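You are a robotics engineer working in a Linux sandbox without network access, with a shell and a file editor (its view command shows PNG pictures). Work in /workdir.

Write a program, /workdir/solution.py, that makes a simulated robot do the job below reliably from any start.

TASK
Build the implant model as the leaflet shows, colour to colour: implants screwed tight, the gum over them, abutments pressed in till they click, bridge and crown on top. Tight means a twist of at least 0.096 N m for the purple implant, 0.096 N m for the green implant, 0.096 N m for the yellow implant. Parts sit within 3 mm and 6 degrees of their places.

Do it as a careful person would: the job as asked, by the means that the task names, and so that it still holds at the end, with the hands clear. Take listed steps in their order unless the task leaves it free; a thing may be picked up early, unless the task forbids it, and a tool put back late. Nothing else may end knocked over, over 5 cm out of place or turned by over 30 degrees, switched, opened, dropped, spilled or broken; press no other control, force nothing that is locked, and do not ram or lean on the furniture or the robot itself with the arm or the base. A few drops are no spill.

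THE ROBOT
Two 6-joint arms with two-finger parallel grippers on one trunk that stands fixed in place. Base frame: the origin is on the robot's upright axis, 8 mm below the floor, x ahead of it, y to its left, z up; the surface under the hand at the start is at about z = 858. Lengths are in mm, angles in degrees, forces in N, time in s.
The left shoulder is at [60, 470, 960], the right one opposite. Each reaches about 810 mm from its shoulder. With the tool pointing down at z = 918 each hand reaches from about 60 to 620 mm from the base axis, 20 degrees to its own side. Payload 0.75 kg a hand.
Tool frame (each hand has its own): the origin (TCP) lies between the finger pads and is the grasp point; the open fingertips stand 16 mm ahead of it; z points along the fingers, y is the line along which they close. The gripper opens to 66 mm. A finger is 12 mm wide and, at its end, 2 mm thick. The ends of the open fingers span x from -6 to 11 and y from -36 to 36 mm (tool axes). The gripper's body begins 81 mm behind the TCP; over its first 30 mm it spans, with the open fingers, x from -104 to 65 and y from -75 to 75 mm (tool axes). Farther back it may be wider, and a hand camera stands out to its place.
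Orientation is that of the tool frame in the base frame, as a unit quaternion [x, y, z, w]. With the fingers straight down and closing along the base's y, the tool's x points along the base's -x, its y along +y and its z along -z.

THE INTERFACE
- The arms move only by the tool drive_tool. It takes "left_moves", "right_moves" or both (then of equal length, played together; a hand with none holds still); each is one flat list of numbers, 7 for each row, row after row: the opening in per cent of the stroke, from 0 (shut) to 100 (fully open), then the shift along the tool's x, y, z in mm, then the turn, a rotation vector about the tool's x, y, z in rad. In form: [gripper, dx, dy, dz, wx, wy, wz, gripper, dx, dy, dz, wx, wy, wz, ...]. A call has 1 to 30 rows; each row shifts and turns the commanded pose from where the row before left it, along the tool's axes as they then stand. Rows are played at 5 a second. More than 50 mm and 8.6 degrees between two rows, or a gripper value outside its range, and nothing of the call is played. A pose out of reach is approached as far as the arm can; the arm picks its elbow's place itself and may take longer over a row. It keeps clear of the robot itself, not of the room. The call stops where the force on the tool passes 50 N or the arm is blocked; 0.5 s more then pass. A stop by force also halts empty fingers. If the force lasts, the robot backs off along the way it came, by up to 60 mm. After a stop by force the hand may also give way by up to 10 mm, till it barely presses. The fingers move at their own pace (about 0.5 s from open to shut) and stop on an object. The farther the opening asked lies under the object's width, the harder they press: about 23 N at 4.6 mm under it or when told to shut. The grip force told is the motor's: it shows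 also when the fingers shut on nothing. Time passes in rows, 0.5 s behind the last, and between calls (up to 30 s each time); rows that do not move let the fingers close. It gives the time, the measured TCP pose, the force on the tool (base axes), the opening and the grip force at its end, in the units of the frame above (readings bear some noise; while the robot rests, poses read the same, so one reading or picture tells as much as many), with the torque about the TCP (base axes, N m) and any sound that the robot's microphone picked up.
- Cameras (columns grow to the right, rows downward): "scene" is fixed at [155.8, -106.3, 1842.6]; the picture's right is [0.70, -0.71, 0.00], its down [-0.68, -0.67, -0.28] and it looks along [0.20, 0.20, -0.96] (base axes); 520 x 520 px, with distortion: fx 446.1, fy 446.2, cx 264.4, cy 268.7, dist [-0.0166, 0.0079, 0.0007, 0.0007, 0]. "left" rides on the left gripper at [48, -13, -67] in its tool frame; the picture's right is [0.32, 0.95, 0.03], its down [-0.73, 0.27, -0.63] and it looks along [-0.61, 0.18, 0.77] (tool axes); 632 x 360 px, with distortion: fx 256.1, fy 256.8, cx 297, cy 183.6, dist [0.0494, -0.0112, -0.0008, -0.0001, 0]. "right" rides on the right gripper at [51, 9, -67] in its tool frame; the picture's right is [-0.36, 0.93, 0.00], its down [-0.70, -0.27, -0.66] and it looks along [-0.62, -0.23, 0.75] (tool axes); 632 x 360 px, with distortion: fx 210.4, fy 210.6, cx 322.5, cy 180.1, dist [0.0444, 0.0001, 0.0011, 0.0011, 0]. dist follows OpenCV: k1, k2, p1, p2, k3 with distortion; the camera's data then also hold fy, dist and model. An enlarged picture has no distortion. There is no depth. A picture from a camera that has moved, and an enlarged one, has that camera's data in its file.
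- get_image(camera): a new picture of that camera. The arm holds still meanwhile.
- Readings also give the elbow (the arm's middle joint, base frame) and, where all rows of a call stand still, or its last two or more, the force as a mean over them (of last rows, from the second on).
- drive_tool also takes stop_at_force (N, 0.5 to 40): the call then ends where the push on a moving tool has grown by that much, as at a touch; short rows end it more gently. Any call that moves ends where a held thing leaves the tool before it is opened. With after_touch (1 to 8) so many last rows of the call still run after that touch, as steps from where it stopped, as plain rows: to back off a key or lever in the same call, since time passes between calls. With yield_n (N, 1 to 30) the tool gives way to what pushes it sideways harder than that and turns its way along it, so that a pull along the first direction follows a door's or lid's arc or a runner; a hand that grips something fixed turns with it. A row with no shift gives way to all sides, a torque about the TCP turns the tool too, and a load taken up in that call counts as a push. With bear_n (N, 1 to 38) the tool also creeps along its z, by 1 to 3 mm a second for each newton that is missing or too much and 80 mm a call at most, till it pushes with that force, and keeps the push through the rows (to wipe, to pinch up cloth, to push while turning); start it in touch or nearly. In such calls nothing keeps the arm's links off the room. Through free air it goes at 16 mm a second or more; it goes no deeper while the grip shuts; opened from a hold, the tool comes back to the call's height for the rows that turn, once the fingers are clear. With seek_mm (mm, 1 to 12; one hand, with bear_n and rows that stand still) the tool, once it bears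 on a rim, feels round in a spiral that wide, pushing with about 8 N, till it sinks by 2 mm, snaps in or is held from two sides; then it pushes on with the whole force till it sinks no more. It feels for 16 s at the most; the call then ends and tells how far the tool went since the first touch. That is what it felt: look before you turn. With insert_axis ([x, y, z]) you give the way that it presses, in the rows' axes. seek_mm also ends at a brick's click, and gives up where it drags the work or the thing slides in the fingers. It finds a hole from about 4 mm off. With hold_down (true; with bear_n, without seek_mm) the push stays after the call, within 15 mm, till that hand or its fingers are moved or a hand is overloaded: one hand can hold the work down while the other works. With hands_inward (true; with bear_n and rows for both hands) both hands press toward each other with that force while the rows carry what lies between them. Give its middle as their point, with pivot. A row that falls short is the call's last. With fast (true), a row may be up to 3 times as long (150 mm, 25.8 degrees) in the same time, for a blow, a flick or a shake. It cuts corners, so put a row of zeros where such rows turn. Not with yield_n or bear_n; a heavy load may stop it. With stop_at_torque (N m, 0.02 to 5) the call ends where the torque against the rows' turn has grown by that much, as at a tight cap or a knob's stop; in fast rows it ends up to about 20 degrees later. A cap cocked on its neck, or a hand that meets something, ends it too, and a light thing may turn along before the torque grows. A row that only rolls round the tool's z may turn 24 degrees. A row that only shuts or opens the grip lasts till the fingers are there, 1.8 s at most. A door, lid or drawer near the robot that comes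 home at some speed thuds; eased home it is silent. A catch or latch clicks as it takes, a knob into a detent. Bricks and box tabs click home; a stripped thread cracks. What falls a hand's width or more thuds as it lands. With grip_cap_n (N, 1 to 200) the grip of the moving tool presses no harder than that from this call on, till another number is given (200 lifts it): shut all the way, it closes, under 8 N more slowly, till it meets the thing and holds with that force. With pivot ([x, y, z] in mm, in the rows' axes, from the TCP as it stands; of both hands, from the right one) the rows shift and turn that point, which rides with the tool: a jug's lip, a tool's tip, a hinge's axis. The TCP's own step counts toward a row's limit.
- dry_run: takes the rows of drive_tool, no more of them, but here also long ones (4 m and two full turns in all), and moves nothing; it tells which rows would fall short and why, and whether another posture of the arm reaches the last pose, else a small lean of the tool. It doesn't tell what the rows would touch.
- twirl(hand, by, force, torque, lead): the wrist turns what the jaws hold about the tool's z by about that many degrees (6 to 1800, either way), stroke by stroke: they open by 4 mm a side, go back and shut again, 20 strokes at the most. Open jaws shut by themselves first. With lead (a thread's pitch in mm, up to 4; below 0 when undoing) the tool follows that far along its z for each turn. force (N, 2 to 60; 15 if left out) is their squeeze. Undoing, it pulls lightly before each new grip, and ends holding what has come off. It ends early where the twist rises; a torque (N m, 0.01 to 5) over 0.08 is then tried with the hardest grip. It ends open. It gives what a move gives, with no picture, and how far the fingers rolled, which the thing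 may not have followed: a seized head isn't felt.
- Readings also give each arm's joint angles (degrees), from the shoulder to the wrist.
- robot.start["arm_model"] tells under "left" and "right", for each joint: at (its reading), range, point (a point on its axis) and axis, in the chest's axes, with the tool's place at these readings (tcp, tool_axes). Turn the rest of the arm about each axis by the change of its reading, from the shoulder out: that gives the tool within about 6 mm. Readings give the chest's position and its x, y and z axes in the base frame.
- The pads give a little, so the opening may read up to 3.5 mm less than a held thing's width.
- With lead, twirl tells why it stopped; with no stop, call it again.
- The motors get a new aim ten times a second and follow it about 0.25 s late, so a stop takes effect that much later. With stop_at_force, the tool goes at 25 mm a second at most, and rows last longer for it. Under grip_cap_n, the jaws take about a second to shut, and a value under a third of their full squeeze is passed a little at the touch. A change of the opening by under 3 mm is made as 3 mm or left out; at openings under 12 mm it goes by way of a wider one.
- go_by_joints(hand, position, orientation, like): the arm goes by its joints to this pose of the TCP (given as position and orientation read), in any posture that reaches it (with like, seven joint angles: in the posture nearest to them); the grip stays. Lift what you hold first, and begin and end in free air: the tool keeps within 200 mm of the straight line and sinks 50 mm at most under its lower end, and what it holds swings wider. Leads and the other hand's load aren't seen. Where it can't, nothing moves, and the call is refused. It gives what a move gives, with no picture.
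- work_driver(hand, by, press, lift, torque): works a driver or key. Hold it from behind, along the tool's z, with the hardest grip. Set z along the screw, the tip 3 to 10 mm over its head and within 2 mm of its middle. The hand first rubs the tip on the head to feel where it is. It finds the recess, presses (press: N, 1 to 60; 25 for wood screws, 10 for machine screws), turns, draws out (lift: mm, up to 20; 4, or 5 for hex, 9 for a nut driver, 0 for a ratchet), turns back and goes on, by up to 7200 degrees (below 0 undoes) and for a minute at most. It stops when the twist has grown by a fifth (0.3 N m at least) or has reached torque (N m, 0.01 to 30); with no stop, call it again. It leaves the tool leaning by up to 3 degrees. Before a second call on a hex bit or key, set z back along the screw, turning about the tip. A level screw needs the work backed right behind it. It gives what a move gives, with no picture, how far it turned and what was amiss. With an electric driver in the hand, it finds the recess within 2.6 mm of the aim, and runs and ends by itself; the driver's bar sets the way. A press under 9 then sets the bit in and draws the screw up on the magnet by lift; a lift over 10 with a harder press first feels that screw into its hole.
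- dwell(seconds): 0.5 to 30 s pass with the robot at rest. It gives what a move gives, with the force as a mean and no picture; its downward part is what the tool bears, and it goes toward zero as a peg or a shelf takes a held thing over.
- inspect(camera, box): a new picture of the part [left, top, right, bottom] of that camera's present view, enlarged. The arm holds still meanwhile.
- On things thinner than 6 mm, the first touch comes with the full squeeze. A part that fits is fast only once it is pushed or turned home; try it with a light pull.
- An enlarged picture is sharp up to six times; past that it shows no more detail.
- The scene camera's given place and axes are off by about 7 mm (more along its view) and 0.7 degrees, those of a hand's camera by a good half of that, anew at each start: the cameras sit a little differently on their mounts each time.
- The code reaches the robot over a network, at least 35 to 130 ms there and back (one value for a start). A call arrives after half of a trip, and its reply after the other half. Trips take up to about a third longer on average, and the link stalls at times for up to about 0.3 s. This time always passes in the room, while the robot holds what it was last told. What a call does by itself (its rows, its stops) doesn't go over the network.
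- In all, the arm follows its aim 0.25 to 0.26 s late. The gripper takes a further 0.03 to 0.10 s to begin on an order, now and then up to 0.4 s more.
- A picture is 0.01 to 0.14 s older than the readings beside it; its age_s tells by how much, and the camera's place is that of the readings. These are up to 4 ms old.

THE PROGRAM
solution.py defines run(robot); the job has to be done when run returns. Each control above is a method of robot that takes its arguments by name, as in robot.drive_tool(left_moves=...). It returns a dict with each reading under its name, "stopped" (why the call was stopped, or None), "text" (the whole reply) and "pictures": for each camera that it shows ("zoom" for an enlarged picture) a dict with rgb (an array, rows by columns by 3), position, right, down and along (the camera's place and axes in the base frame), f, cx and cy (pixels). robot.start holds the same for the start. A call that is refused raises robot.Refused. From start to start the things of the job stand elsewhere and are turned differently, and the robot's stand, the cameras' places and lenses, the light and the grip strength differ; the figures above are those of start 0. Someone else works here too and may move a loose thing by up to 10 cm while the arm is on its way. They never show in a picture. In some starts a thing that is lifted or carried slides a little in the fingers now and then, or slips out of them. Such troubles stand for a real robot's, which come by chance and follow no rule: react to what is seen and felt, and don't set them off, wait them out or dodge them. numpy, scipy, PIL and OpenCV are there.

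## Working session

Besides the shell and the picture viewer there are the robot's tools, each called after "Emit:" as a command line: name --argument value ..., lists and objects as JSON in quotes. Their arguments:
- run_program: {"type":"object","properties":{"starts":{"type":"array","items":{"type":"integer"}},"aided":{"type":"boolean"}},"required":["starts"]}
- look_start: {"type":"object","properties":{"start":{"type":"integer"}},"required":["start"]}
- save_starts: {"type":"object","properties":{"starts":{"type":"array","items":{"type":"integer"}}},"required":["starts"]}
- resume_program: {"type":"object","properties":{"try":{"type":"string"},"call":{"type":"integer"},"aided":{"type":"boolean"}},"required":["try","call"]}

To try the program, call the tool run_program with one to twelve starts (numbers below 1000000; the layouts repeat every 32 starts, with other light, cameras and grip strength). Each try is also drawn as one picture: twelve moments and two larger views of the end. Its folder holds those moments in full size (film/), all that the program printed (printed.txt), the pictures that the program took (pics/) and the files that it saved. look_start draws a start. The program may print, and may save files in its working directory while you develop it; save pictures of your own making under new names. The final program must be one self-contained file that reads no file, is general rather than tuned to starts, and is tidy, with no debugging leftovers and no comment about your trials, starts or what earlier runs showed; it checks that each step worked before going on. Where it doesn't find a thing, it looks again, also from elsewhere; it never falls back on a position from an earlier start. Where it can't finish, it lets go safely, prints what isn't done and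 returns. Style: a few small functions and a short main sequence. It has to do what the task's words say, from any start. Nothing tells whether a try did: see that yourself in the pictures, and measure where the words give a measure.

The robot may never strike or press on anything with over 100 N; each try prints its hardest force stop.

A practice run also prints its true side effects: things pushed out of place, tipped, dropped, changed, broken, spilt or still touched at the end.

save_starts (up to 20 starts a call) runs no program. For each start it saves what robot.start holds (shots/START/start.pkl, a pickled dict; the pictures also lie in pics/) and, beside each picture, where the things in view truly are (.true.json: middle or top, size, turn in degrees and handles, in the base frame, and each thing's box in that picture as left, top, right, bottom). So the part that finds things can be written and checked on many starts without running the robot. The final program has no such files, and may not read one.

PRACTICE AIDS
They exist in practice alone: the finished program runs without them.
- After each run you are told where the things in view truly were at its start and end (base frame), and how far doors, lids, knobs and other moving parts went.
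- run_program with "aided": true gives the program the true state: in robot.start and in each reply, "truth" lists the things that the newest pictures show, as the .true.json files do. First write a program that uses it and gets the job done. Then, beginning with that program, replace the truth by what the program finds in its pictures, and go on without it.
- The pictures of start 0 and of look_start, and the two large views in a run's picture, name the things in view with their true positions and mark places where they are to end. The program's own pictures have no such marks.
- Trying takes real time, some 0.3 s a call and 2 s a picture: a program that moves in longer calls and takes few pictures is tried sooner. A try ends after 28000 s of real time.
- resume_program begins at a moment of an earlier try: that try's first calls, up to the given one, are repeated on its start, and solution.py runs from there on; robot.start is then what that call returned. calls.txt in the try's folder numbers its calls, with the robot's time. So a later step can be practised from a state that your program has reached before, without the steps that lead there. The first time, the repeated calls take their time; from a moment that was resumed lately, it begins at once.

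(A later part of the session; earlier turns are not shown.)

```bash
cd /workdir; cat src/10_geometry.py src/20_shapes.py src/30_vision.py
```

```text
"""Builds the dental implant model: implants, gum, abutments, bridge and crown."""
import collections
import contextlib
import functools
import itertools

import cv2
import numpy as np
from scipy.optimize import least_squares
from scipy.spatial import ConvexHull
from scipy.spatial.transform import Rotation

# ---------------------------------------------------------------- geometry

X, Y, Z = np.eye(3)
inv = np.linalg.inv
norm = np.linalg.norm


def unit(v):
    return v / max(norm(v), 1e-9)


def turn(axis, degrees=1.0):
    return Rotation.from_rotvec(np.multiply.outer(np.radians(degrees), axis)).as_matrix()


def pose(rotation=np.eye(3), position=(0, 0, 0)):
    out = np.zeros(np.shape(rotation)[:-2] + (4, 4))
    out[..., :3, :3], out[..., :3, 3], out[..., 3, 3] = rotation, position, 1
    return out


def apply(frame, points):
    return np.asarray(points) @ frame[:3, :3].T + frame[:3, 3]


def shifted(frame, by):
    return pose(position=by) @ frame


def gap(a, b):
    """Shift (mm) and rotation vector (degrees) that lead from pose a to pose b."""
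    spin = Rotation.from_matrix(b[:3, :3] @ a[:3, :3].T).as_rotvec(degrees=True)
    return np.r_[b[:3, 3] - a[:3, 3], spin]


def apart(a, b):
    """How unlike poses are: millimetres and degrees count about the same."""
    return norm((a - b)[..., :3, :] * [40, 40, 40, 1], axis=(-2, -1))


def moved(frame, step):
    return pose(turn(step[3:]) @ frame[:3, :3], frame[:3, 3] + step[:3])


def angle(a, b):
    return np.degrees(np.arccos(np.clip(unit(a) @ unit(b), -1, 1)))


def heading(v):
    return np.degrees(np.arctan2(v[1], v[0]))


def wrap(degrees):
    return (degrees + 180) % 360 - 180


def swing(a, b):
    """The smallest rotation that takes direction a to direction b."""
    axis = np.cross(a, b)
    return turn(unit(axis) if norm(axis) > 1e-9 else unit(np.cross(a, [.6, .8, 0])), angle(a, b))


# ---------------------------------------------------------------- shapes

AMPLE = 25.0


class Piece:
    """A convex solid, or a level patch (sign -1: a hole), of one colour."""

    def __init__(self, corners, colour=None, sign=1):
        self.corners, self.colour, self.sign = np.asarray(corners, float), colour, sign
        self.solid = np.ptp(self.corners[:, 2]) > 1e-6
        self.half = np.ptp(self.corners, axis=0) / 2
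        self.middle = self.corners.min(0) + self.half
        self.radius = norm(self.corners - self.middle, axis=1).max()
        if self.solid:
            self.planes = np.unique(ConvexHull(self.corners).equations.round(4), axis=0)

    def faces(self, eye):
        return self.solid or unit(eye - self.middle)[2] > .12

    def room(self, points, radii):
        """The gaps between balls and the solid; wide ones are given roughly."""
        gaps = norm(np.maximum(abs(points - self.middle) - self.half, 0), axis=1) - radii
        near = np.flatnonzero(gaps < AMPLE)
        for some in np.array_split(near, len(near) // 4000 + 1):
            exact = (points[some] @ self.planes[:, :3].T + self.planes[:, 3]).max(axis=1)
            gaps[some] = np.where(exact > 0, np.maximum(exact - radii[some], gaps[some]), exact - radii[some])
        return gaps

    def crossed(self, eye, points, beyond):
        """Whether the sight lines from the eye, up to `beyond` mm past the points, go through the solid."""
        out = np.zeros(len(points), bool)
        length = norm(points - eye, axis=1)
        rays = (points - eye) / length[:, None]
        near = norm(self.middle - eye) ** 2 - (rays @ (self.middle - eye)) ** 2 < self.radius ** 2
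        if self.solid and near.any():
            rate = rays[near] @ self.planes[:, :3].T + 1e-12
            at = -(self.planes[:, :3] @ eye + self.planes[:, 3]) / rate
            enter, leave = np.where(rate < 0, at, 0).max(1), np.where(rate > 0, at, 1e6).min(1)
            out[near] = (0 < enter) & (enter < np.minimum(leave, (length + beyond)[near]))
        return out


class Shape:
    def __init__(self, model, scale=1.0):
        self.pieces = pieces = [Piece(np.multiply(corners, scale), *rest) for corners, *rest in model]
        self.corners = np.vstack([p.corners for p in pieces])
        self.index = np.split(np.arange(len(self.corners)), np.cumsum([len(p.corners) for p in pieces])[:-1])
        self.half = np.ptp(self.corners, axis=0) / 2
        self.middle = self.corners.min(0) + self.half
        self.radius = norm(self.corners - self.middle, axis=1).max()

    def between(self, pairs):
        a, b = self.corners[pairs[:, 0].astype(int)], self.corners[pairs[:, 1].astype(int)]
        return a + (b - a) * pairs[:, 2:3]

    def room(self, place, points, radii):
        points, gaps = apply(inv(place), points), np.full(len(points), AMPLE)
        near = (abs(points - self.middle) - self.half).max(1) - radii < AMPLE
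        if near.any():
            gaps[near] = np.min([p.room(points[near], radii[near]) for p in self.pieces if p.solid], axis=0)
        return np.minimum(gaps, AMPLE)


def lathe(profile, x=0.0, y=0.0, sides=40):
    a = np.linspace(0, 2 * np.pi, sides, endpoint=False)
    return np.vstack([np.c_[x + r * np.cos(a), y + r * np.sin(a), np.full(sides, z)] for r, z in profile])


def block(half_x, half_y, low, high, bevel=0.0):
    half = np.array([half_x, half_y, (high - low) / 2])
    signs = np.array(list(itertools.product((-1, 1), repeat=3)))
    ways = [unit(np.array(v, float)) for v in itertools.product((0, 1), repeat=3) if any(v)] if bevel else [Z]
    return np.vstack([signs * (half - bevel + bevel * way) for way in ways]) + Z * (low + high) / 2


# ---------------------------------------------------------------- pictures

LOOKS_LIKE = {("ivory", "bone"): 1, ("yellow", "wood"): .6}


class View:
    """An undistorted picture with the pose of its camera."""

    def __init__(self, picture, camera, white):
        self.camera, self.eye = camera, camera[:3, 3]
        self.f, self.centre = picture["f"], np.array([picture["cx"], picture["cy"]])
        self.rgb = picture["rgb"].astype(np.float32) / np.float32(white)
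        self.size = np.array(self.rgb.shape[1::-1])
        self.maps, self.rests, self.blockers = {}, {}, []

    def behind(self, blockers):
        """Tells the view which other shapes stand where."""
        self.blockers, self.rests = blockers, {}
        return self

    def local(self, points):
        return (np.asarray(points) - self.eye) @ self.camera[:3, :3]

    def project(self, points):
        p = self.local(points)
        return self.centre + self.f * p[..., :2] / np.maximum(p[..., 2:], 5)

    def ray(self, pixel):
        return self.camera[:3, :3] @ np.r_[(pixel - self.centre) / self.f, 1]

    def on_level(self, pixel, z):
        ray = self.ray(pixel)
        return self.eye + ray * (z - self.eye[2]) / min(ray[2], -1e-3)

    def holds(self, pixels, margin=0):
        return np.all((pixels >= margin) & (pixels < self.size - 1 - margin), axis=-1)

    def map(self, colour):
        if colour not in self.maps:
            self.maps[colour] = colour_map(self.rgb, colour)
        return self.maps[colour]

    def paint(self, canvas, points, value, scale=1.0, shift=0):
        if self.local(points)[:, 2].min() > 12:
            pixels = np.clip(self.project(points) * scale + shift, -4e3, 4e3)
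            cv2.fillConvexPoly(canvas, cv2.convexHull(np.int32(pixels.round())), value)

    def unexplained(self, colour):
        """The colour map without what the other known things account for."""
        if colour not in self.rests:
            known = np.zeros(self.size[::-1], np.float32)
            pieces = [(1 if p.colour in (colour, "paper") else LOOKS_LIKE.get((colour, p.colour), 0), p, place)
                      for shape, place in self.blockers for p in shape.pieces if p.sign > 0]
            for likeness, piece, place in sorted(pieces, key=lambda p: p[0]):
                if likeness:
                    self.paint(known, apply(place, piece.corners), likeness)
            self.rests[colour] = self.map(colour) * (self.map(colour) > cv2.dilate(known, np.ones((5, 5))))
        return self.rests[colour]


class Camera:
    """The scene camera, or the one that rides on an arm."""

    def __init__(self, robot, name, arm=None):
        self.robot, self.name, self.arm = robot, name, arm
        self.whole = picture = robot.start["pictures"][name]
        axes = Rotation.from_matrix(np.transpose([picture[k] for k in ("right", "down", "along")])).as_matrix()
        self.mount = inv(self.carrier()) @ pose(axes, picture["position"])
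        self.whites = []

    def carrier(self):
        return self.arm.tool if self.arm else np.eye(4)

    def look(self, points=None, margin=0.0, balance=False):
        """An enlarged picture of these points; with `balance`, it also serves to learn the colour cast."""
        whole = View(self.whole, self.carrier() @ self.mount, 1)
        middle, half = whole.size / 2, whole.size / 2
        if points is not None:
            pixels = np.clip(whole.project(points), 0, whole.size)
            extra = 2 * margin * whole.f / max(whole.local(points)[:, 2].mean(), 40)
            half = half * np.clip(max((np.ptp(pixels, axis=0) + extra) / whole.size), 1 / 6, 1)
            middle = np.clip((pixels.min(0) + pixels.max(0)) / 2, half, whole.size - half)
        box = [int(round(v)) for v in (*(middle - half), *(middle + half))]
        picture = self.robot.inspect(camera=self.name, box=box)["pictures"]["zoom"]
        if balance or not self.whites:
            self.whites.append(colour_cast(picture["rgb"]))
        return View(picture, whole.camera, np.median(self.whites, axis=0))


def colour_cast(rgb):
    """The hue of the bright, nearly grey pixels, which are mostly the table."""
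    rgb = rgb[::3, ::3].reshape(-1, 3) + 1.0
    grey = (rgb.min(1) > .45 * np.percentile(rgb[:, 1], 90)) & (np.ptp(rgb, axis=1) < .2 * rgb.max(1))
    rgb = np.vstack([rgb[grey & (rgb.max(1) < 250)], np.ones(3)])
    return np.median(rgb / rgb.mean(1, keepdims=True), axis=0)


def colour_map(rgb, colour):
    """How much each pixel is of that colour, from 0 to 1."""
    r, g, b = cv2.split(cv2.GaussianBlur(rgb, (0, 0), 1.2 if colour in ("ivory", "paper") else .8))
    warm, red = (np.minimum(r, g) - b) / (g + 15), (r - g) / (r + 15)
    light = np.maximum(np.maximum(r, g), b) / np.percentile(g[::4, ::4], 85)

    def band(v, a, b, c=8, d=9):
        return np.clip(np.minimum((v - a) / (b - a), (d - v) / (d - c)), 0, 1)

    if colour == "green":
        return band((g - np.maximum(r, b)) / (g + 15), .03, .4)
    if colour == "purple":
        return band((b - g) / (b + 15), .1, .55)
    if colour == "yellow":
        return band(warm - .6 * np.maximum(red - .22, 0) + 2 * np.clip(.1 - red, 0, .1) * (g > 200), .25, .7)
    if colour in ("pink", "lit pink"):
        out = band((r - np.maximum(g, b)) / (r + 15) - np.maximum(warm, 0), .04, .24)
        if colour == "lit pink" and out.max() > .5:
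            out *= np.minimum(g / np.percentile(g[out > .5], 75), 1.2) ** 2
    elif colour == "dark":
        out = band(-light, -.7, -.3) * band(-abs(warm) - abs(red), -.6, -.35)
    elif colour == "wood":
        out = band(warm, .08, .22, .52, .66) * band(red, .1, .19)
    elif colour == "bone":
        out = band(warm, .04, .16, .4, .55) * band(red, -.1, -.02, .15, .22)
    elif colour == "ivory":
        glare = .1 * band(light, 1.08, 1.14) * (g > 235)
        out = band(np.maximum(warm + red / 2, glare), .015, .1, .2, .27) * band(red, -.12, -.06, .11, .2)
        out *= band(light, .22, .4)
    else:
        out = band(warm + red / 2, .005, .055, .2, .27) * band(light, .25, .5)
    return cv2.morphologyEx(out, cv2.MORPH_OPEN, np.ones((3, 3), np.uint8))


def sample(image, pixels):
    pixels = pixels.astype(np.float32)
    return cv2.remap(image, pixels[..., 0], pixels[..., 1], cv2.INTER_LINEAR, borderMode=cv2.BORDER_REPLICATE)


def outline(shape, place, view):
    """Points on the visible colour edges of a shape: corner pairs, weights, picture normals and pieces.

    Also how many there would be without the other things."""
    corners = apply(place, shape.corners)
    pixels, depth = view.project(corners), view.local(corners)[:, 2]
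    eye = apply(inv(place), view.eye)
    found = [np.zeros((0, 6))]
    for k, piece in enumerate(shape.pieces):
        index = shape.index[k][depth[shape.index[k]] > 12]
        if piece.colour is None or len(index) < len(piece.corners) or not piece.faces(eye):
            continue
        a = index[cv2.convexHull(pixels[index].astype(np.float32), returnPoints=False)[:, 0]]
        b = np.roll(a, -1)
        side = pixels[b] - pixels[a]
        length = norm(side, axis=1) + 1e-9
        ends = np.cumsum(length)
        along = np.arange(1, ends[-1], np.clip(ends[-1] / 60, 3, 12))
        i = np.searchsorted(ends, along)
        normal = piece.sign * side[i, ::-1] * [1, -1] / length[i, None]
        found.append(np.c_[a[i], b[i], 1 - (ends[i] - along) / length[i], normal, np.full(len(i), k)])
    found = np.vstack(found)
    found = found[view.holds(view.project(apply(place, shape.between(found))), 4)]
    points, owner = shape.between(found), found[:, 5].astype(int)
    hidden = np.zeros(len(found), bool)
    colours = np.array([p.colour if p.solid else "" for p in shape.pieces])[owner]
    for k, piece in enumerate(shape.pieces):
        hidden |= piece.crossed(eye, points, np.where(colours == piece.colour, 1e3, -1.0)) & (owner != k)
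    whole = np.sum(~hidden)
    for other, at in view.blockers:
        into = inv(at) @ place
        start, ends = apply(into, eye), apply(into, points)
        sight = unit(apply(into, shape.middle) - start)
        if norm(np.cross(other.middle - start, sight)) < other.radius + shape.radius:
            for piece in other.pieces:
                hidden |= piece.crossed(start, ends, np.where(colours == piece.colour, 1e3, -1.0))
    return found[~hidden], whole


def find_edges(shape, place, view, reach):
    """For each outline point: where the picture has that edge, within `reach` pixels, and how clear it is."""
    found = outline(shape, place, view)[0]
    pixels, normal = view.project(apply(place, shape.between(found))), found[:, 3:5]
    if not len(found):
        return found, pixels, np.zeros(0)
    steps = np.arange(-int(reach) - 3, int(reach) + 4)
    lines = pixels[:, None] + steps[:, None] * normal[:, None]
    colours = np.array([p.colour for p in shape.pieces])[found[:, 5].astype(int)]
    profile = np.zeros(lines.shape[:2])
    for colour in set(colours):
        profile[colours == colour] = sample(view.map(colour), lines[colours == colour])
    drop = sum(profile[:, 3 - k:len(steps) - 3 - k] - profile[:, 3 + k:len(steps) - 3 + k] for k in (1, 2, 3)) / 3
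    best = np.argmax(drop * (1 - .4 * (steps[3:-3] / reach) ** 2), axis=1)
    clear = np.clip((drop[np.arange(len(best)), best] - .08) / .15, 0, 1)
    pixels = pixels + steps[3:-3][best, None] * normal
    fine = np.arange(-3, 3.1, .5)
    rgb = sample(view.rgb, pixels[:, None] + fine[:, None] * normal[:, None])
    contrast = rgb[:, -2:].mean(1) - rgb[:, :2].mean(1)
    slope = np.maximum(np.einsum("ijk,ik->ij", np.diff(rgb, axis=1), contrast), 0) ** 2 + 1e-6
    return found, pixels + (slope @ (fine[1:] - .25) / slope.sum(1))[:, None] * normal, clear


def fit(shape, start, view, slack, reach, axes=np.eye(3)):
    """Moves a shape until its outline lies on the edges in the view, which are sought within `reach` mm.

    slack: how far (mm, degrees) its middle is expected to be off on each of the axes. Returns its pose and
    the share of the outline that was matched."""
    middle, loose = pose(position=shape.middle), np.kron(np.eye(2), axes) / slack
    place, stiff = start, loose @ loose.T
    for stage in (1, 1, .5, .25, .12, 0):
        zoom = view.f / max(norm(apply(place, shape.middle) - view.eye), 30)
        pixels = np.clip(stage * reach * zoom, 3, 60)
        found, seen, clear = find_edges(shape, place, view, pixels)
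        points, normal = shape.between(found), found[:, 3:5]
        for _ in range(3):
            world = apply(place, points)
            p = view.local(world)
            miss = np.sum(normal * (seen - view.project(world)), axis=1)
            slope = np.c_[normal, -np.sum(normal * p[:, :2], axis=1) / p[:, 2]] * view.f / p[:, 2:]
            slope = slope @ view.camera[:3, :3].T
            slope = np.c_[slope, np.radians(np.cross(world - apply(place, shape.middle), slope))]
            weight = clear / (4 + .2 * zoom ** 2) / (1 + (2.5 * miss / pixels) ** 2) ** 2
            step = np.linalg.solve(stiff + slope.T @ (slope * weight[:, None]),
                                   stiff @ gap(place @ middle, start @ middle) + slope.T @ (miss * weight))
            place = moved(place @ middle, step) @ inv(middle)
    leeway, enough = {"ivory": (.5, 25), "bone": (.15, 90)}.get(shape.pieces[0].colour, (.15, 25))
    matched = clear / (1 + (miss / (1 + leeway * zoom)) ** 4)
    return place, matched.sum() / max(len(matched), enough)


def overlay(shape, place, view, reach):
    """Slides a shape across the view, by up to `reach` mm, to where its colours match best; and how well."""
    middle = apply(place, shape.middle)
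    depth = max(view.local(middle)[2], 30)
    step = max(view.f / depth * shape.radius / 30, 1)
    margin = int(reach * view.f / depth / step) + 1
    size = np.maximum(view.size / step, 2).astype(int)
    pieces = [p for p in shape.pieces if p.colour and p.sign > 0]
    match = 0
    for colour in {p.colour for p in pieces}:
        mask = np.zeros(size[::-1] + 2 * margin, np.float32)
        for piece in pieces:
            if piece.colour == colour:
                view.paint(mask, apply(place, piece.corners), 1, size / view.size, margin)
        mask -= cv2.GaussianBlur(mask, (0, 0), 5)
        seen = cv2.resize(view.unexplained(colour), size, interpolation=cv2.INTER_AREA)
        match = match + cv2.matchTemplate(mask, seen, cv2.TM_CCORR) / (abs(mask).sum() / 2 + 1)
    _, best, _, corner = cv2.minMaxLoc(match)
    slide = (margin - np.array(corner)) * view.size / size
    return shifted(place, view.on_level(view.project(middle) + slide, middle[2]) - middle), best


def blobs(view, colour, level, areas):
    """Middle and heading, on a level, of each patch of that colour with an area (mm^2) in the range."""
    count, labels, stats, centres = cv2.connectedComponentsWithStats(np.uint8(view.unexplained(colour) > .5))
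    for k in range(1, count):
        middle = view.on_level(centres[k], level)
        if areas[0] < stats[k, 4] * (view.local(middle)[2] / view.f) ** 2 < areas[1] and stats[k, 4] > 9:
            way = np.linalg.eigh(np.cov(np.nonzero(labels == k)[::-1]))[1][:, 1]
            yield middle, heading(view.on_level(centres[k] + way, level) - middle)
```

```bash
cd /workdir; cat src/40_things.py src/50_arm.py
```

```text
# ---------------------------------------------------------------- the things (mm at full size; the size is measured)

COLOURS = ("yellow", "purple", "green")
HOLE_X = {"yellow": -63, "purple": -21, "green": 63}
JAW_TOP, HEAD_HEIGHT, SHANK_LENGTH, PIN_LENGTH = 57, 14, 30, 9


def jaw_model():
    yield block(86, 23.8, 12, JAW_TOP, 5), "bone"
    yield block(105, 50, 0, 17, 2.1), "dark"
    for colour, bore in zip(COLOURS, (8.8, 9.95, 10.95)):
        yield lathe([(14.4, JAW_TOP)], HOLE_X[colour]), colour
        yield lathe([(bore, JAW_TOP)], HOLE_X[colour]), colour, -1
        yield lathe([(7.07, 17.1)], HOLE_X[colour], -37), colour


def implant_model(colour, threaded):
    ridge = 7 + COLOURS.index(colour)
    root = ridge - (1.3 if threaded else .5)
    yield lathe([(12, 30), (12, 43), (11, 44)]), colour
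    yield lathe([(ridge - 3.3, 0), (root, 2.4 if threaded else 3.4), (root, 31)], sides=24), colour
    for z in range(4, 30, 4) if threaded else ():
        yield lathe([(root, z - 2), (ridge, z), (root, z + 2)], sides=24), colour


def abutment_model(colour):
    pin = 4.4 + .75 * COLOURS.index(colour)
    yield lathe([(pin - 1.2, 0), (pin, 1.2), (pin, 10)]), colour
    yield lathe([(11, 9), (11, 12)]), colour
    yield lathe([(7, 11), (7, 28), (5, 30)]), colour


def gum_model():
    yield block(86, 24, 0, 15, 4.3), "pink"
    for x in HOLE_X.values():
        yield lathe([(13, 15)], x), "lit pink", -1


def tooth(rings, squareness, cusps, x=0):
    a = np.linspace(0, 2 * np.pi, 40, endpoint=False)
    r = (abs(np.cos(a)) ** squareness + abs(np.sin(a)) ** squareness) ** (-1 / squareness)
    return np.vstack([np.c_[x + half_x * r * np.cos(a), half_y * r * np.sin(a), z - wave * np.cos(cusps * a)]
                      for z, half_x, half_y, wave in rings]), "ivory"


def crown_model():
    yield tooth([(0, 12.7, 12.9, 0), (6, 16.3, 18.5, 0), (13, 17.4, 18.5, 0), (20, 18.2, 18.1, 0),
                 (26.7, 18.1, 17.1, 1.3), (31, 16.3, 14.9, 2.8)], 2.5, 2)


def bridge_model():
    for x in (-42, 0, 42):
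        yield tooth([(0, 15.6, 14.9, 0), (6, 18.4, 18.7, 0), (13, 19.8, 18.7, 0), (20, 20.8, 18.4, 0),
                     (25.9, 20.4, 17.4, 1), (29.5, 18.2, 14.8, 3.7)], 3.2, 4, x)


def leaflet_model():
    yield [(x, y + d, z) for x in (-203, 203) for y, z in ((-93, 1), (51, 256)) for d in (0, .5)], "paper"
    yield [(x, y, z) for x in (-200, 200) for y, z in ((-88, 0), (53, 250), (94, 0))], None


def lamp_model():
    yield lathe([(35.5, 0), (35.5, 6), (16, 16)], sides=24), "dark"
    yield lathe([(14, 10), (14, 60), (19, 75), (14, 100)], sides=12), "dark"
    yield np.vstack([lathe([(24, 60)], sides=12), lathe([(50, 500)], 30, sides=12)]), None


def fence_model():
    """What may stand round the jaw, in its frame, as long as nothing else has been looked at."""
    yield block(900, 300, 0, 60) + 170 * Y, None
    yield [(x, y, z) for x in (-900, 900) for y, z in ((105, 0), (250, 260), (600, 0))], None
    yield block(900, 200, 0, 600) + 390 * Y, None


class Thing:
    """attitudes, odd: the rotations in which it mostly rests, and those in which it may also be found."""

    def __init__(self, name, colour, attitudes, *models, odd=()):
        self.name, self.kind, self.colour, self.attitudes, self.odd = name, name.split()[-1], colour, attitudes, odd
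        self.round = self.kind in ("implant", "abutment")
        self.models, self.place, self.level = [list(m) for m in models], None, None
        self.favourite, self.missed = np.eye(4), []
        self.resize(.96)

    def resize(self, scale):
        self.scale, self.shapes = scale, [Shape(model, scale) for model in self.models]
        self.shape = self.shapes[0]

    def corners(self):
        return apply(self.place, self.shape.corners)

    def middle(self):
        return apply(self.place, self.shape.middle)

    def resting(self, rotation, over, level):
        """Its pose with that rotation, its middle over a point and its lowest point on a level."""
        spot = np.asarray(over[:2]) - (rotation @ self.shape.middle)[:2]
        return pose(rotation, [*spot, level - (self.shape.corners @ rotation[2]).min()])

    def fit(self, start, view, slack, reach, axes=np.eye(3)):
        place, score = fit(self.shape, start, view, slack, reach, axes)
        return fit(self.shapes[1], place, view, slack, 1.2, axes) if self.shapes[1:] else (place, score)


def attitudes(tilt, step, span=360):
    return [turn(Z, yaw) @ turn(Y, tilt) for yaw in range(0, span, step)]


def make_things():
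    ends = attitudes(0, 360) + attitudes(180, 360) + attitudes(45, 45) + attitudes(140, 45)
    sides = [yaw @ turn(X, roll) for yaw in attitudes(0, 15) for roll in (90, 180)]
    things = [Thing("jaw", "bone", attitudes(0, 180), jaw_model()),
              Thing("leaflet", "paper", [], leaflet_model()),
              Thing("gum", "pink", attitudes(0, 180), gum_model()),
              Thing("bridge", "ivory", attitudes(0, 15, 180), bridge_model()),
              Thing("crown", "ivory", attitudes(0, 30, 180), crown_model(), odd=sides + attitudes(90, 30))]
    for name, height in (("tall stand", 36), ("low stand", 20)):
        things.append(Thing(name, "wood", [np.eye(3), turn(X, 90)], [(block(84, 24, 0, height, 2), "wood")]))
    things += [Thing(f"{which} lamp", "dark", [np.eye(3)], lamp_model()) for which in ("first", "second")]
    for k, colour in enumerate(COLOURS):
        models = implant_model(colour, False), implant_model(colour, True)
        things.append(Thing(f"{colour} implant", colour, attitudes(79 + 2 * k, 20), *models, odd=ends))
        things.append(Thing(f"{colour} abutment", colour, attitudes(103, 20), abutment_model(colour), odd=ends))
    return {thing.name: thing for thing in things}


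# ---------------------------------------------------------------- the arms

ELBOW, FOREARM, HAND = np.array([59.55, 0, 300]), 300, 199.7
LINKS = [(0 * X, Z), (0 * X, Y), (ELBOW, Y), (0 * X, X), (FOREARM * X, Y), (HAND * X, X)]
LOWEST, HIGHEST = np.array([-130, -70, 31, -166, 14, -168]), np.array([130, 66, 161, 166, 119, 168])
LEEWAY, SWEEP = np.array([1, 1, 2, 1, 1, 1]), np.array([3, 2, 2, 1, 1.5, .4])
STIFFNESS = np.array([43, 265, 227, 78, 37, 10.4]) * 1000 * np.radians(1) ** 2
MOST_SLACK = np.array([.2, .8, .7, .6, .6, .3])
WIDEST = 66.0
SOUNDS = {"snap": 1, "click": 1, "pop": -1}


def beads(start, end, count, crowding=1.0):
    """A row of balls (x, y, z, radius)."""
    return np.add(start, np.outer(np.linspace(0, 1, count) ** crowding, np.subtract(end, start)))


FINGER = np.vstack([beads((tip, .5, 15.2, .8), (root, 12, -40, 9.5), 11, 1.5)
                    for tip, root in ((-.5, -12), (4, 0), (8.5, 13))]
                   + [beads((-14, 11, z, 12), (20, 11, z, 12), 3) for z in (-54, -68)])
BODY = np.vstack([beads((4, -62, -91, 24), (4, 62, -91, 24), 7), beads((-20, 0, -100, 24), (30, 0, -88, 22), 3),
                  beads((60, -16, -83, 20), (60, 16, -83, 20), 3), beads((-6, 0, -120, 34), (0, 0, -205, 38), 4)]
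                 + [beads((-94, y, -114, 20), (-45, y, -128, 20), 3) for y in (-11, 11)])


def hand_balls(opening):
    finger = FINGER + [0, opening / 2, 0, 0]
    return np.vstack([finger, finger * [1, -1, 1, 1], BODY])


@functools.lru_cache(None)
def hand_shape(opening):
    """The fingers and the gripper's body, a little larger than they are."""
    tip = [(x, y, 16.5) for x in (-1.5, 9.7) for y in (-.7, 2)]
    waist = [(x, y, -14) for x in (-12.5, 16) for y in (1.8, 16)]
    root = [(x, y, z) for x, z in ((-26, -54), (24, -40), (24, -54)) for y in (2, 24)]
    fingers = [(np.add(corners, opening / 2 * Y) * [1, side, 1],) for side in (-1, 1)
               for corners in (tip + waist, waist + root)]
    return Shape(fingers + [(block(20, 76, -105, -60),), (block(36, 30, -235, -100),),
                            (block(40, 23, -142, -97) - 72 * X,), (block(20, 25, -98, -76) + 50 * X,)])


def fingertips(opening):
    corners = [(x, y, 16) for x in (-.7, 8.9) for y in (-.35, 1.25)]
    corners += [(-11.2, 2.55, -14), (15, 2.55, -14), (-11.2, 8.65, -14), (15, 14.65, -14)]
    return Shape([(np.add(corners, opening / 2 * Y) * [1, side, 1], "dark") for side in (-1, 1)])


FOREARM_SHAPE = Shape([(block(180, 32, -30, 30) + 150 * X,)])
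SUBSETS = np.array(list(itertools.product((0, 1), repeat=6))[1:])


class Arm:
    """joints and tool are true values: the motors' readings with the calibrated offsets."""

    def __init__(self, robot, name):
        self.robot, self.name, side = robot, name, 1 if name == "right" else -1
        self.signs, self.shoulder = np.array([side, 1, 1, side, 1, side]), np.array([60, -470 * side, 960])
        self.parked = np.array([85 * side, -12, 100, 0, 92, 0])
        self.offsets, self.slack, self.opening = np.zeros(6), np.zeros((3, 6)), WIDEST
        self.held, self.grasp, self.clicks = None, None, 0
        self.note(robot.start)
        self.aim = self.joints
        self.camera = Camera(robot, name, self)

    def frames(self, joints):
        frame, out = pose(position=self.shoulder), []
        for (link, axis), degrees in zip(LINKS, np.transpose(joints - np.array([0, 0, 90, 0, 0, 0]))):
            frame = frame @ pose(turn(axis, degrees), link)
            out.append(frame)
        return out

    def tool_at(self, joints):
        return self.frames(joints)[-1] @ pose(turn(Y, 90))

    def solve(self, tool):
        """The joints for one tool pose or many; out of reach, the elbow comes out straight."""
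        x, y, z = np.transpose(tool[..., :3, 3] - HAND * tool[..., :3, 2] - self.shoulder)
        upper, crook = norm(ELBOW), np.arctan2(ELBOW[0], ELBOW[2])
        bend = np.arccos(np.clip((x * x + y * y + z * z - upper ** 2 - FOREARM ** 2) / (2 * upper * FOREARM), -1, 1))
        lean = np.arctan2(np.hypot(x, y), z) - np.arctan2(FOREARM * np.sin(bend), upper + FOREARM * np.cos(bend))
        arm = np.degrees([np.arctan2(y, x), lean - crook, bend + crook])
        m = turn(Y, 90 - arm[1] - arm[2]) @ turn(Z, -arm[0]) @ tool[..., :3, :3] @ turn(Y, -90)
        wrist = np.degrees([np.arctan2(m[..., 1, 0], -m[..., 2, 0]), np.arccos(np.clip(m[..., 0, 0], -1, 1)),
                            np.arctan2(m[..., 0, 1], m[..., 0, 2])])
        return np.transpose(np.concatenate([arm, wrist]))

    def jacobian(self, joints, point):
        """How a point that rides with the tool shifts (mm), and the tool turns, for a degree of each joint."""
        frames = self.frames(joints)
        axes = np.array([frame[:3, :3] @ axis for frame, (_, axis) in zip(frames, LINKS)])
        return np.c_[np.radians(np.cross(axes, [point - frame[:3, 3] for frame in frames])), axes].T

    def balls(self, joints, opening, load=None):
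        """Balls that fill the forearm, the hand and a load (points in the tool frame), for many postures."""
        frames = self.frames(joints)
        hand = hand_balls(opening) if load is None else np.vstack([hand_balls(opening), np.c_[load, 0 * load[:, 0]]])
        forearm = beads((60, 0, 0, 36), (260, 0, 0, 36), 6)
        points = [balls[:, :3] @ frame[:, :3, :3].swapaxes(1, 2) + frame[:, None, :3, 3]
                  for balls, frame in ((hand, frames[5] @ pose(turn(Y, 90))), (forearm, frames[2]))]
        return np.concatenate(points, axis=1), np.r_[hand[:, 3], forearm[:, 3]]

    def load(self):
        return apply(self.grasp, self.held.shape.corners[::5]) if self.held else None

    def bodies(self):
        return [(hand_shape(round(self.width)), self.tool), (FOREARM_SHAPE, self.frames(self.joints)[2])]

    def note(self, reply):
        """Takes in a reply; the joint and the pose readings are merged, as both are rounded."""
        read = np.delete(reply[f"{self.name}_joint angles"], 2) * self.signs
        told = pose(Rotation.from_quat(reply[f"{self.name}_orientation"]).as_matrix(), reply[f"{self.name}_position"])
        trust = np.repeat([.2, .4], 3)
        slopes = self.jacobian(read, told[:3, 3]) * trust[:, None]
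        read += np.linalg.solve(slopes.T @ slopes + np.eye(6), slopes.T @ (gap(self.tool_at(read), told) * trust))
        self.reply, self.joints, self.width = reply, read + self.offsets, reply[f"{self.name}_gripper_width"]
        self.tool = self.tool_at(self.joints)
        if self.held:
            self.held.place = self.tool @ self.grasp
            if self.width < 4 or "left the tool" in reply["text"]:
                self.held.place, self.held = None, None

    def lag(self, joints, ways):
        """How far the aim must lie from the joints to move each one up (1) or down (-1), or to hold it (0)."""
        lean, forearm = np.radians([joints[1] + 11, joints[1] + joints[2]])
        load = 5.9 * np.sin(lean) + 3.4 * np.sin(forearm)
        sag, friction = np.array([0, -.3 - .17 * load, -.25, 0, -.05, 0]), [.14, .6 + .09 * load, .55, .22, .3, .13]
        return sag + ways * friction + self.slack[ways + 1, range(6)] - self.offsets

    def play(self, aims, **options):
        """Sends the motors through these aims, one row each; tells whether they got through."""
        for first in range(0, len(aims), 30):
            tools = self.tool_at(np.array([self.aim, *aims[first:first + 30]]))
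            steps = inv(tools[:-1]) @ tools[1:]
            rows = np.c_[np.full(len(steps), 100 * self.opening / WIDEST), steps[:, :3, 3],
                         Rotation.from_matrix(steps[:, :3, :3]).as_rotvec()]
            self.note(self.robot.drive_tool(**{f"{self.name}_moves": rows.ravel().tolist()}, **options))
            self.aim = aims[first:first + 30][-1]
            self.clicks += sum(self.reply["text"].count(sound) * worth for sound, worth in SOUNDS.items())
            if self.reply["stopped"]:
                self.jump(self.joints)
                return False
        return True

    def jump(self, joints):
        """Aims the motors at a posture outright, whatever their aim was."""
        aim, self.aim = joints + self.lag(joints, np.zeros(6, int)), self.joints - self.offsets
        tool = self.tool_at(aim)
        with contextlib.suppress(self.robot.Refused):
            self.note(self.robot.go_by_joints(hand=self.name, position=tool[:3, 3].tolist(),
                                              orientation=Rotation.from_matrix(tool[:3, :3]).as_quat().tolist(),
                                              like=np.insert(aim * self.signs, 2, 0).tolist()))
            self.aim = aim

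    def ease(self):
        """Takes off the push, by aiming the motors at where they are."""
        self.play(np.linspace(self.aim, self.joints + self.lag(self.joints, np.zeros(6, int)), 7)[1:])

    def follow(self, path, pace=1.0, newtons=0):
        """Eases through these postures, the aim leading each joint by its lag, pressing down with that force."""
        path = np.array([self.joints, *np.clip(path, LOWEST - 4 * LEEWAY, HIGHEST + 4 * LEEWAY)])
        tools = self.tool_at(fine := subdivide(path))
        turns = Rotation.from_matrix((inv(tools[:-1]) @ tools[1:])[:, :3, :3]).magnitude()
        cost = np.max([norm(np.diff(tools[:, :3, 3], axis=0), axis=1) / 50, np.degrees(turns) / 14,
                       abs(np.diff(fine, axis=0)).max(1) / 16], axis=0) / pace + 1e-6
        share = np.linspace(0, 1, int(1.5 * cost.sum()) + 4)[1:]
        at = np.interp((3 - 2 * share) * share ** 2 * cost.sum(), np.r_[0, cost.cumsum()], range(len(fine)))
        stops = np.transpose([np.interp(at, range(len(fine)), joint) for joint in fine.T])
        ways, aims, passed = np.zeros(6, int), [], path[0]
        for stop in stops:
            moves = abs(stop - passed) > .15
            ways, passed = np.where(moves, np.sign(stop - passed), ways).astype(int), np.where(moves, stop, passed)
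            aims.append(stop + self.lag(stop, ways) + self.give(stop, newtons, self.tool[:3, 3]))
        return self.play(aims, fast=True)

    def rise(self, height):
        """Lifts the tool, in a straight line if that is within reach."""
        path = np.array([self.solve(shifted(self.tool, step * Z)) for step in np.linspace(0, height, 5)[1:]])
        return self.follow(path, .3) if joint_margin(path).min() > -4 else self.dip(-height, .3)

    def nudge(self, step):
        """A small move of some joints, from which their lag is learnt."""
        ways, goal = np.sign(step).astype(int), self.joints + step
        if abs(step).max() > 2.5 or joint_margin(goal) < -4:
            self.follow([goal], .3)
            return
        aim = goal + self.lag(goal, ways)
        self.play([self.aim + (aim - self.aim) * share for share in (.6, .9, 1)])
        gone = self.joints - goal + step
        for way in (-1, 1):
            miss = aim - self.joints - self.lag(self.joints, np.full(6, way))
            stuck = (ways == way) & (gone * way < np.minimum(.3 * abs(step), .06))
            told = (ways == way) | (gone * way > .12)
            self.slack[way + 1] += np.clip(.5 * miss * told + .07 * way * stuck, -.3, .3)
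        self.slack = np.clip(self.slack, -MOST_SLACK, MOST_SLACK)
        self.slack[1] = (self.slack[0] + self.slack[2]) / 2

    def settle(self, goal, tolerance, point=(0, 0, 0), tries=14):
        """Brings a point of the tool frame, and the tool's turn, within the tolerance (mm, degrees) of a pose.

        Each joint moves in small jerks, so only those are moved that are worth their jerk."""
        goal, point = goal @ pose(position=point), pose(position=point)
        self.slack *= .8
        for k in range(tries):
            error = gap(self.tool @ point, goal) / tolerance
            if norm(error) < 1 + k / tries:
                return True
            slopes = self.jacobian(self.joints, goal[:3, 3]) / np.array(tolerance)[:, None] * SUBSETS[:, None]
            steps = np.linalg.solve(slopes.swapaxes(1, 2) @ slopes + .02 * np.eye(6), (error @ slopes)[..., None])
            rest, jerks = norm(error - (slopes @ steps)[..., 0], axis=1), .09 * norm(slopes, axis=(1, 2))
            self.nudge(steps[np.hypot(rest, jerks).argmin(), :, 0])
        return norm(gap(self.tool @ point, goal) / tolerance) < 2.5

    def dipped(self, joints, depth):
        """The posture in which the shoulder alone has lowered the tool by that much."""
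        return joints + np.eye(6)[1] * np.degrees(depth / norm((self.tool_at(joints)[:3, 3] - self.shoulder)[:2]))

    def dip(self, depth, pace=.12):
        return self.follow([self.dipped(self.joints, depth)], pace)

    def give(self, joints, newtons, point):
        """How far beyond each joint must be aimed to press down at a point with that force."""
        return -newtons * self.jacobian(joints, point)[2] / STIFFNESS if newtons else 0

    def push(self, newtons, point):
        self.play([self.aim + self.give(self.joints, newtons, point)] * 3)

    def grip(self, opening):
        self.opening = min(opening, WIDEST)
        return self.play([self.aim] * 2)


def subdivide(path, step=2.0):
    return np.vstack([path[:1]] + [np.linspace(a, b, int(abs(b - a).max() / step) + 2)[1:]
                                   for a, b in zip(path[:-1], path[1:])])


def joint_margin(joints):
    return np.min(np.minimum(joints - LOWEST, HIGHEST - joints) / LEEWAY, axis=-1)
```

```bash
cd /workdir; cat src/60_bench.py
```

```text
# ---------------------------------------------------------------- the bench: what is where, and ways between it


class Trouble(Exception):
    """A step that can't be done."""


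class Bench:
    def __init__(self, robot):
        self.robot, self.scene = robot, Camera(robot, "scene")
        self.arms = [Arm(robot, "left"), Arm(robot, "right")]
        self.things, self.homes = make_things(), {}
        self.jaw, self.table, self.top, self.fences = self.things["jaw"], 850.0, None, []

    def other(self, arm):
        return self.arms[arm is self.arms[0]]

    def nearest_arm(self, point):
        return min(self.arms, key=lambda arm: norm(arm.shoulder - point))

    def grow(self, factor):
        for thing in self.things.values():
            thing.resize(thing.scale * factor)

    def seat(self, part, level):
        """The pose of a part over its place, at a level above the jaw's top."""
        x = {"gum": 0, "bridge": 21, "crown": HOLE_X["yellow"]}.get(part.kind, HOLE_X.get(part.colour))
        return self.jaw.place @ pose(position=part.scale * np.array([x, 0, JAW_TOP + level]))

    def fix(self, part, level):
        """Notes a part as mounted; the gum counts as a piece of the jaw from then on."""
        part.level, part.place = level, self.seat(part, level)
        if part.kind == "gum":
            self.jaw.models[0] += [(corners + JAW_TOP * Z, *rest) for corners, *rest in part.models[0]]
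            self.jaw.colour, part.place = part.colour, None
            self.jaw.resize(self.jaw.scale)

    def found(self, thing, place):
        thing.place = place
        self.homes.setdefault(thing, place)
        for part in self.things.values():
            if part.level is not None and part.place is not None:
                part.place = self.seat(part, part.level)

    def loose(self, without):
        """The things, but one, that may be lifted."""
        return [t for t in self.things.values() if t.place is not None and t.level is None and t is not without
                and t.kind not in ("jaw", "leaflet", "lamp")]

    def solids(self, *without):
        things = [(t.shape, t.place) for t in self.things.values() if t.place is not None and t not in without]
        return things + [body for arm in self.arms if arm not in without for body in arm.bodies()]

    def room(self, arm, joints, opening, without=(), load=None):
        """For each posture, the arm's least gap to the things, and to the table."""
        points, radii = arm.balls(joints, opening, load)
        flat, sizes = points.reshape(-1, 3), np.tile(radii, len(points))
        gaps = [shape.room(place, flat, sizes) for shape, place in self.solids(arm, *without) + self.fences]
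        return np.min(gaps, axis=0).reshape(len(points), -1).min(1), (points[..., 2] - radii).min(1) - self.table


def routes(arm, goal):
    yield [goal]
    for lift in (25, 50, 90, 150):
        yield [arm.dipped((arm.joints + goal) / 2, -lift), goal]
        yield [arm.dipped(arm.joints, -lift), arm.dipped(goal, -lift), goal]
    for lift, shoulder, elbow in itertools.product((50, 120), (-15, -40), (80, 110)):
        tucked = [np.r_[end[0], shoulder, elbow, end[3:]] for end in (arm.joints, goal)]
        yield [arm.dipped(arm.joints, -lift), *tucked, arm.dipped(goal, -lift), goal]
    random = np.random.default_rng(0)
    for spread in np.linspace(5, 30, 150):
        first, last = arm.dipped(arm.joints, -random.uniform(0, 80)), arm.dipped(goal, -random.uniform(0, 80))
        between = np.linspace(first, last, 5)[1:-1:2] + random.normal(0, spread, (2, 6))
        yield [first, *np.clip(between, LOWEST, HIGHEST), last, goal]


def travel(bench, arm, goal):
    """Takes an arm to a posture by the lowest way that keeps clear of everything."""
    best, least = None, 12.0
    for route in routes(arm, goal):
        postures = subdivide(np.array([arm.joints, *route]))
        things, table = bench.room(arm, postures, arm.width, [arm.held], arm.load())
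        gaps = np.minimum(things, table - 8)
        gone = np.r_[0, np.cumsum(abs(np.diff(postures, axis=0)).max(1))]
        lack = np.max(np.minimum(18, np.minimum(gaps[0] + gone / 2, gaps[-1] + (gone[-1] - gone) / 2)) - gaps)
        if lack < least:
            best, least = route, lack
        if lack < 1:
            break
    return best is not None and arm.follow(best, .7 if arm.held else 1)


def park(bench, *arms):
    for arm in arms or bench.arms:
        if abs(arm.joints - arm.parked).max() > 8:
            if not any(travel(bench, arm, arm.parked) for _ in range(3)):
                raise Trouble(f"the {arm.name} arm found no free way back")
            arm.jump(arm.parked)


# ---------------------------------------------------------------- finding things

AREAS = {"jaw": (3000, 25000), "gum": (1500, 16000), "bridge": (1500, 12000), "crown": (400, 5000),
         "stand": (1200, 25000), "lamp": (2000, 16000), "implant": (60, 2500), "abutment": (40, 2000)}


def recognise(bench, thing, view, spot, way):
    """Tries the attitudes of a thing on the patch near a spot; returns the best pose and its score."""
    view.behind(bench.solids(thing))
    reach, best = .7 * thing.shape.radius, (None, 0)
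    slack = [10, 10, 10, 20, 20, 20] if thing.round else [15, 15, 4, 1, 1, 10]
    rounds = (thing.attitudes, False, 0), (thing.odd, False, .04), (thing.odd and thing.attitudes + thing.odd, True, .08)
    for rotations, on_top, doubt in rounds:
        guesses = [thing.resting(turn(Z, way) @ rotation, spot, bench.table) for rotation in rotations]
        guesses = [overlay(thing.shape, grounded(bench, thing, guess, view, on_top), view, reach) for guess in guesses]
        for guess, _ in sorted(guesses, key=lambda guess: -guess[1])[:6]:
            place, score = thing.fit(grounded(bench, thing, guess, view, on_top), view, slack, 4 + reach / 10)
            if .3 < score < .8:
                place, score = thing.fit(place, view, slack, 3)
            seen, whole = outline(thing.shape, place, view)
            score *= min(1, len(seen) / (.4 * whole + 1))
            if score - doubt > best[1]:
                far = norm(place[:3, 3] - view.eye) > 400
                best = grounded(bench, thing, place, view, on_top) if far else place, score - doubt
            if best[1] > .85:
                return best
    return best


def grounded(bench, thing, place, view, on_top):
    """Slides a pose along the sight line to the table, or as far above it as keeps it out of the other things.

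    With on_top, it ends in front of them all."""
    core = apply(place, {"implant": 37, "abutment": 16}.get(thing.kind, 8) * thing.scale * Z)
    lifts = np.arange(0, 120 if thing.odd else 1, 1.5) + bench.table - apply(place, thing.shape.corners)[:, 2].min()
    steps = np.outer(lifts, (core - view.eye) / min(core[2] - view.eye[2], -1))
    free = np.ones(len(steps), bool)
    for other in bench.things.values():
        if other.kind in ("jaw", "stand", "gum") and other.place is not None:
            free &= other.shape.room(other.place, core + steps, np.full(len(steps), 5.0)) > 0
    return shifted(place, steps[np.argmax(np.minimum.accumulate(free[::-1])[::-1] if on_top else free)])


def search(bench, thing, camera, views):
    """Looks closely at each patch in the views that may be the thing; sets its place if it is found."""
    level, radius = bench.table + min(thing.shape.half[2], 25), min(thing.shape.radius, 120)
    rivals = [t for t in bench.things.values() if t.round and t.colour == thing.colour and t.level is None]
    spots, best = [], (None, .33 if thing.kind == "lamp" else .6)
    for view in views:
        for spot, way in blobs(view.behind(bench.solids(thing)), thing.colour, level, AREAS[thing.kind]):
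            if 180 < spot[0] < 850 and all(norm(spot - other) > 12 for other, _ in spots):
                spots.append((spot, way))
    last_seen = [350, 0, 0] if thing.place is None else thing.middle()
    for spot, way in sorted(spots, key=lambda s: norm(s[0] - last_seen)):
        view = camera.look([spot], 1.2 * radius + 15)
        found = recognise(bench, thing, view, spot, way)
        others = (recognise(bench, rival, view, spot, way)[1] for rival in rivals if rival is not thing)
        if found[1] > best[1] and (found[1] > .8 or found[1] > max(others, default=0)):
            best = found
        if best[1] > .8:
            break
    if best[0] is not None:
        bench.found(thing, best[0])
    return best[0] is not None


def overview(bench):
    return [bench.scene.look([[480, y, bench.table]], 290, balance=True) for y in (0, 300, -280)]


def find_leaflet(bench):
    leaflet, behind = bench.things["leaflet"], bench.jaw.place[:3, 3] + [260, 120, 0]
    view, found = bench.scene.look([behind + 100 * Z], 380).behind(bench.solids(leaflet)), []
    for scale, yaw in itertools.product((.95, .975, 1, 1.025), range(-110, -69, 10)):
        leaflet.resize(scale)
        guess = overlay(leaflet.shape, pose(turn(Z, yaw), behind), view, 160)[0]
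        found.append((*leaflet.fit(overlay(leaflet.shape, guess, view, 40)[0], view, [40, 40, 3, 1, 1, 8], 25), scale))
    leaflet.place, _, scale = max(found, key=lambda f: f[1])
    leaflet.resize(scale)


def survey(bench):
    find_leaflet(bench)
    views = overview(bench)
    for kind in ("stand", "lamp", "gum", "bridge", "crown", "implant", "abutment"):
        for thing in bench.things.values():
            if thing.kind == kind:
                search(bench, thing, bench.scene, views)
    feet = np.vstack([t.corners() for t in bench.things.values() if t.place is not None])[:, :2]
    bench.fences, bench.top = [], Piece([(*foot, z) for foot in feet[ConvexHull(feet).vertices] for z in (0, 2000)])


def stays(bench, thing, views):
    """Whether one of the views shows a thing where it is thought to be."""
    return thing.place is not None and any(
        fit(thing.shape, thing.place, view.behind(bench.solids(thing)), [2, 2, 1, 1, 1, 2], 3)[1] > .6
        for view in views if view.holds(view.project(thing.middle())))


def sweep(bench, thing):
    """Looks for a thing with the hands' cameras, all over the table."""
    spots = [bench.jaw.place[:3, 3] + [x, y, 0] for x in (0, 140) for y in range(-375, 400, 150)]
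    for spot in sorted(spots, key=lambda spot: spot[1] if thing.place is None else norm(spot - thing.middle())):
        arm = bench.nearest_arm(spot)
        park(bench, bench.other(arm))
        postures = viewpoints(bench, arm, spot, (200, 300))
        for posture in sorted(postures, key=lambda joints: (arm.tool_at(joints) @ arm.camera.mount)[2, 2])[:1]:
            if travel(bench, arm, posture) and search(bench, thing, arm.camera, [arm.camera.look()]):
                return True
    return False


def refresh(bench, wanted):
    """With the arms out of the way, finds again whatever is no longer in its place."""
    park(bench)
    views = overview(bench)
    for thing in bench.things.values():
        if thing.level is not None or thing.kind in ("leaflet", "lamp"):
            continue
        seen = stays(bench, thing, views) or search(bench, thing, bench.scene, views)
        if not seen and (thing is wanted or thing.place is None) and not sweep(bench, thing) and thing is wanted:
            raise Trouble(f"the {thing.name} was not found")


# ---------------------------------------------------------------- calibration on the jaw


def free(bench, arm, postures, distance):
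    """Those of the postures that are within reach and that far from everything."""
    postures = postures[joint_margin(postures) > 0][:500]
    if len(postures):
        postures = postures[np.minimum(*bench.room(arm, postures, arm.opening, [arm.held], arm.load())) > distance]
    return postures


def viewpoints(bench, arm, target, distances):
    """Free postures in which the hand's camera faces the target."""
    random = np.random.default_rng(0)
    facing = Rotation.random(20000, rng=random).as_matrix()
    eyes = target - facing[:, :, 2] * random.uniform(*distances, (len(facing), 1))
    tools = pose(facing @ turn(X, -12), eyes) @ inv(arm.camera.mount)
    postures = arm.solve(tools[(facing[:, 2, 2] < -.5) & (tools[:, 2, 2] < -.4)])
    return free(bench, arm, postures[joint_margin(postures) > 3], 22)


def unlike(postures, start, count):
    """Some of the postures, as different from each other as may be."""
    chosen = [start]
    for _ in range(min(count, len(postures))):
        chosen.append(postures[norm((postures[:, None] - chosen) * SWEEP, axis=2).min(1).argmax()])
    return chosen[1:]


def sight_jaw(bench, arm):
    """Pictures the jaw from all round; returns the joints and the jaw's pose in the camera for each view."""
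    jaw, sights, fingers = bench.jaw, [], []
    postures = unlike(viewpoints(bench, arm, jaw.middle(), (180, 300)), arm.joints, 12)
    while postures:
        postures.sort(key=lambda joints: abs(joints - arm.joints).max())
        if not travel(bench, arm, postures.pop(0)):
            continue
        view = arm.camera.look(balance=True).behind(arm.bodies())
        place = overlay(jaw.shape, jaw.place, view, 60)[0]
        for reach in (12, 8, 3):
            place, score = jaw.fit(place, view, [20, 20, 20, 5, 5, 5], reach)
        if score > .6:
            sights.append((arm, arm.joints, inv(view.camera) @ place))
        place, score = fit(fingertips(arm.width), arm.tool, view.behind([]), [4, 4, 4, .3, .3, .3], 8)
        fingers.append(inv(view.camera) @ place)
    park(bench, arm)
    return sights, np.median(fingers, axis=0)[:3, 3]


def calibrate(bench):
    """Finds the joints' offsets, the cameras' true seats, the things' size and the table's height."""
    jaw, cameras = bench.jaw, [arm.camera for arm in bench.arms] + [bench.scene]
    view = bench.scene.look(jaw.corners(), 15).behind(bench.solids(jaw))
    from_above = inv(view.camera) @ jaw.fit(jaw.place, view, [20, 20, 40, 3, 3, 3], 5)[0]
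    (left, right), fingers = zip(*[sight_jaw(bench, arm) for arm in bench.arms])
    sights, weights = left + right, np.ones((len(left + right), 1))

    def unpack(x):
        mounts = [moved(camera.mount, step) for camera, step in zip(cameras, x[12:30].reshape(3, 6))]
        return x[:12].reshape(2, 6), mounts, pose(turn(Z, x[33]), x[30:33]), 1 + x[34] / 100

    def misses(x):
        offsets, mounts, place, growth = unpack(x)
        seen = [(arm.tool_at(joints + offsets[bench.arms.index(arm)]) @ mounts[bench.arms.index(arm)], sight)
                for arm, joints, sight in sights] + [(mounts[2], from_above)]
        out = np.array([gap(place, camera @ pose(sight[:3, :3], growth * sight[:3, 3])) for camera, sight in seen])
        return np.r_[np.ravel(out[:-1] * weights / np.repeat([.5, .25], 3)), out[-1] / [1, 1, 2, .4, .4, .1],
                     np.ravel([apply(mount, seen) for mount, seen in zip(mounts, fingers)]) / .5,
                     x[:30] / ([1, .7, .7, 3, 3, 3] * 2 + [4, 4, 4, .5, .5, .5] * 2 + [8, 8, 12, .7, .7, .7])]

    x = np.r_[np.zeros(30), jaw.place[:3, 3], heading(jaw.place[:, 0]), 0]
    for _ in range(3):
        result = least_squares(misses, x, method="lm", x_scale=1.0, max_nfev=300)
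        x, spread = result.x, norm(result.fun[:6 * len(sights)].reshape(-1, 6), axis=1, keepdims=True) / weights
        weights = 1 / np.hypot(1, (spread / 4) ** 2)
    offsets, mounts, jaw.place, growth = unpack(x)
    for camera, mount in zip(cameras, mounts):
        camera.mount = mount
    for arm, offset in zip(bench.arms, offsets):
        arm.offsets = arm.offsets + offset
        arm.note(arm.reply)
    bench.grow(growth)
    bench.table = jaw.place[2, 3]
    return min(len(left), len(right)) > 4 and np.median(spread) < 4


def prepare(bench):
    for arm in bench.arms:
        arm.jump(arm.parked)
    for scale in (.96, .92, 1, .88, 1.04, .94, .98):
        bench.grow(scale / bench.jaw.scale)
        if search(bench, bench.jaw, bench.scene, overview(bench)):
            bench.fences = [(Shape(fence_model()), pose(turn(Z, -90), bench.jaw.place[:3, 3]))]
            if calibrate(bench):
                return survey(bench)
    raise Trouble("the jaw model was not seen well enough")
```

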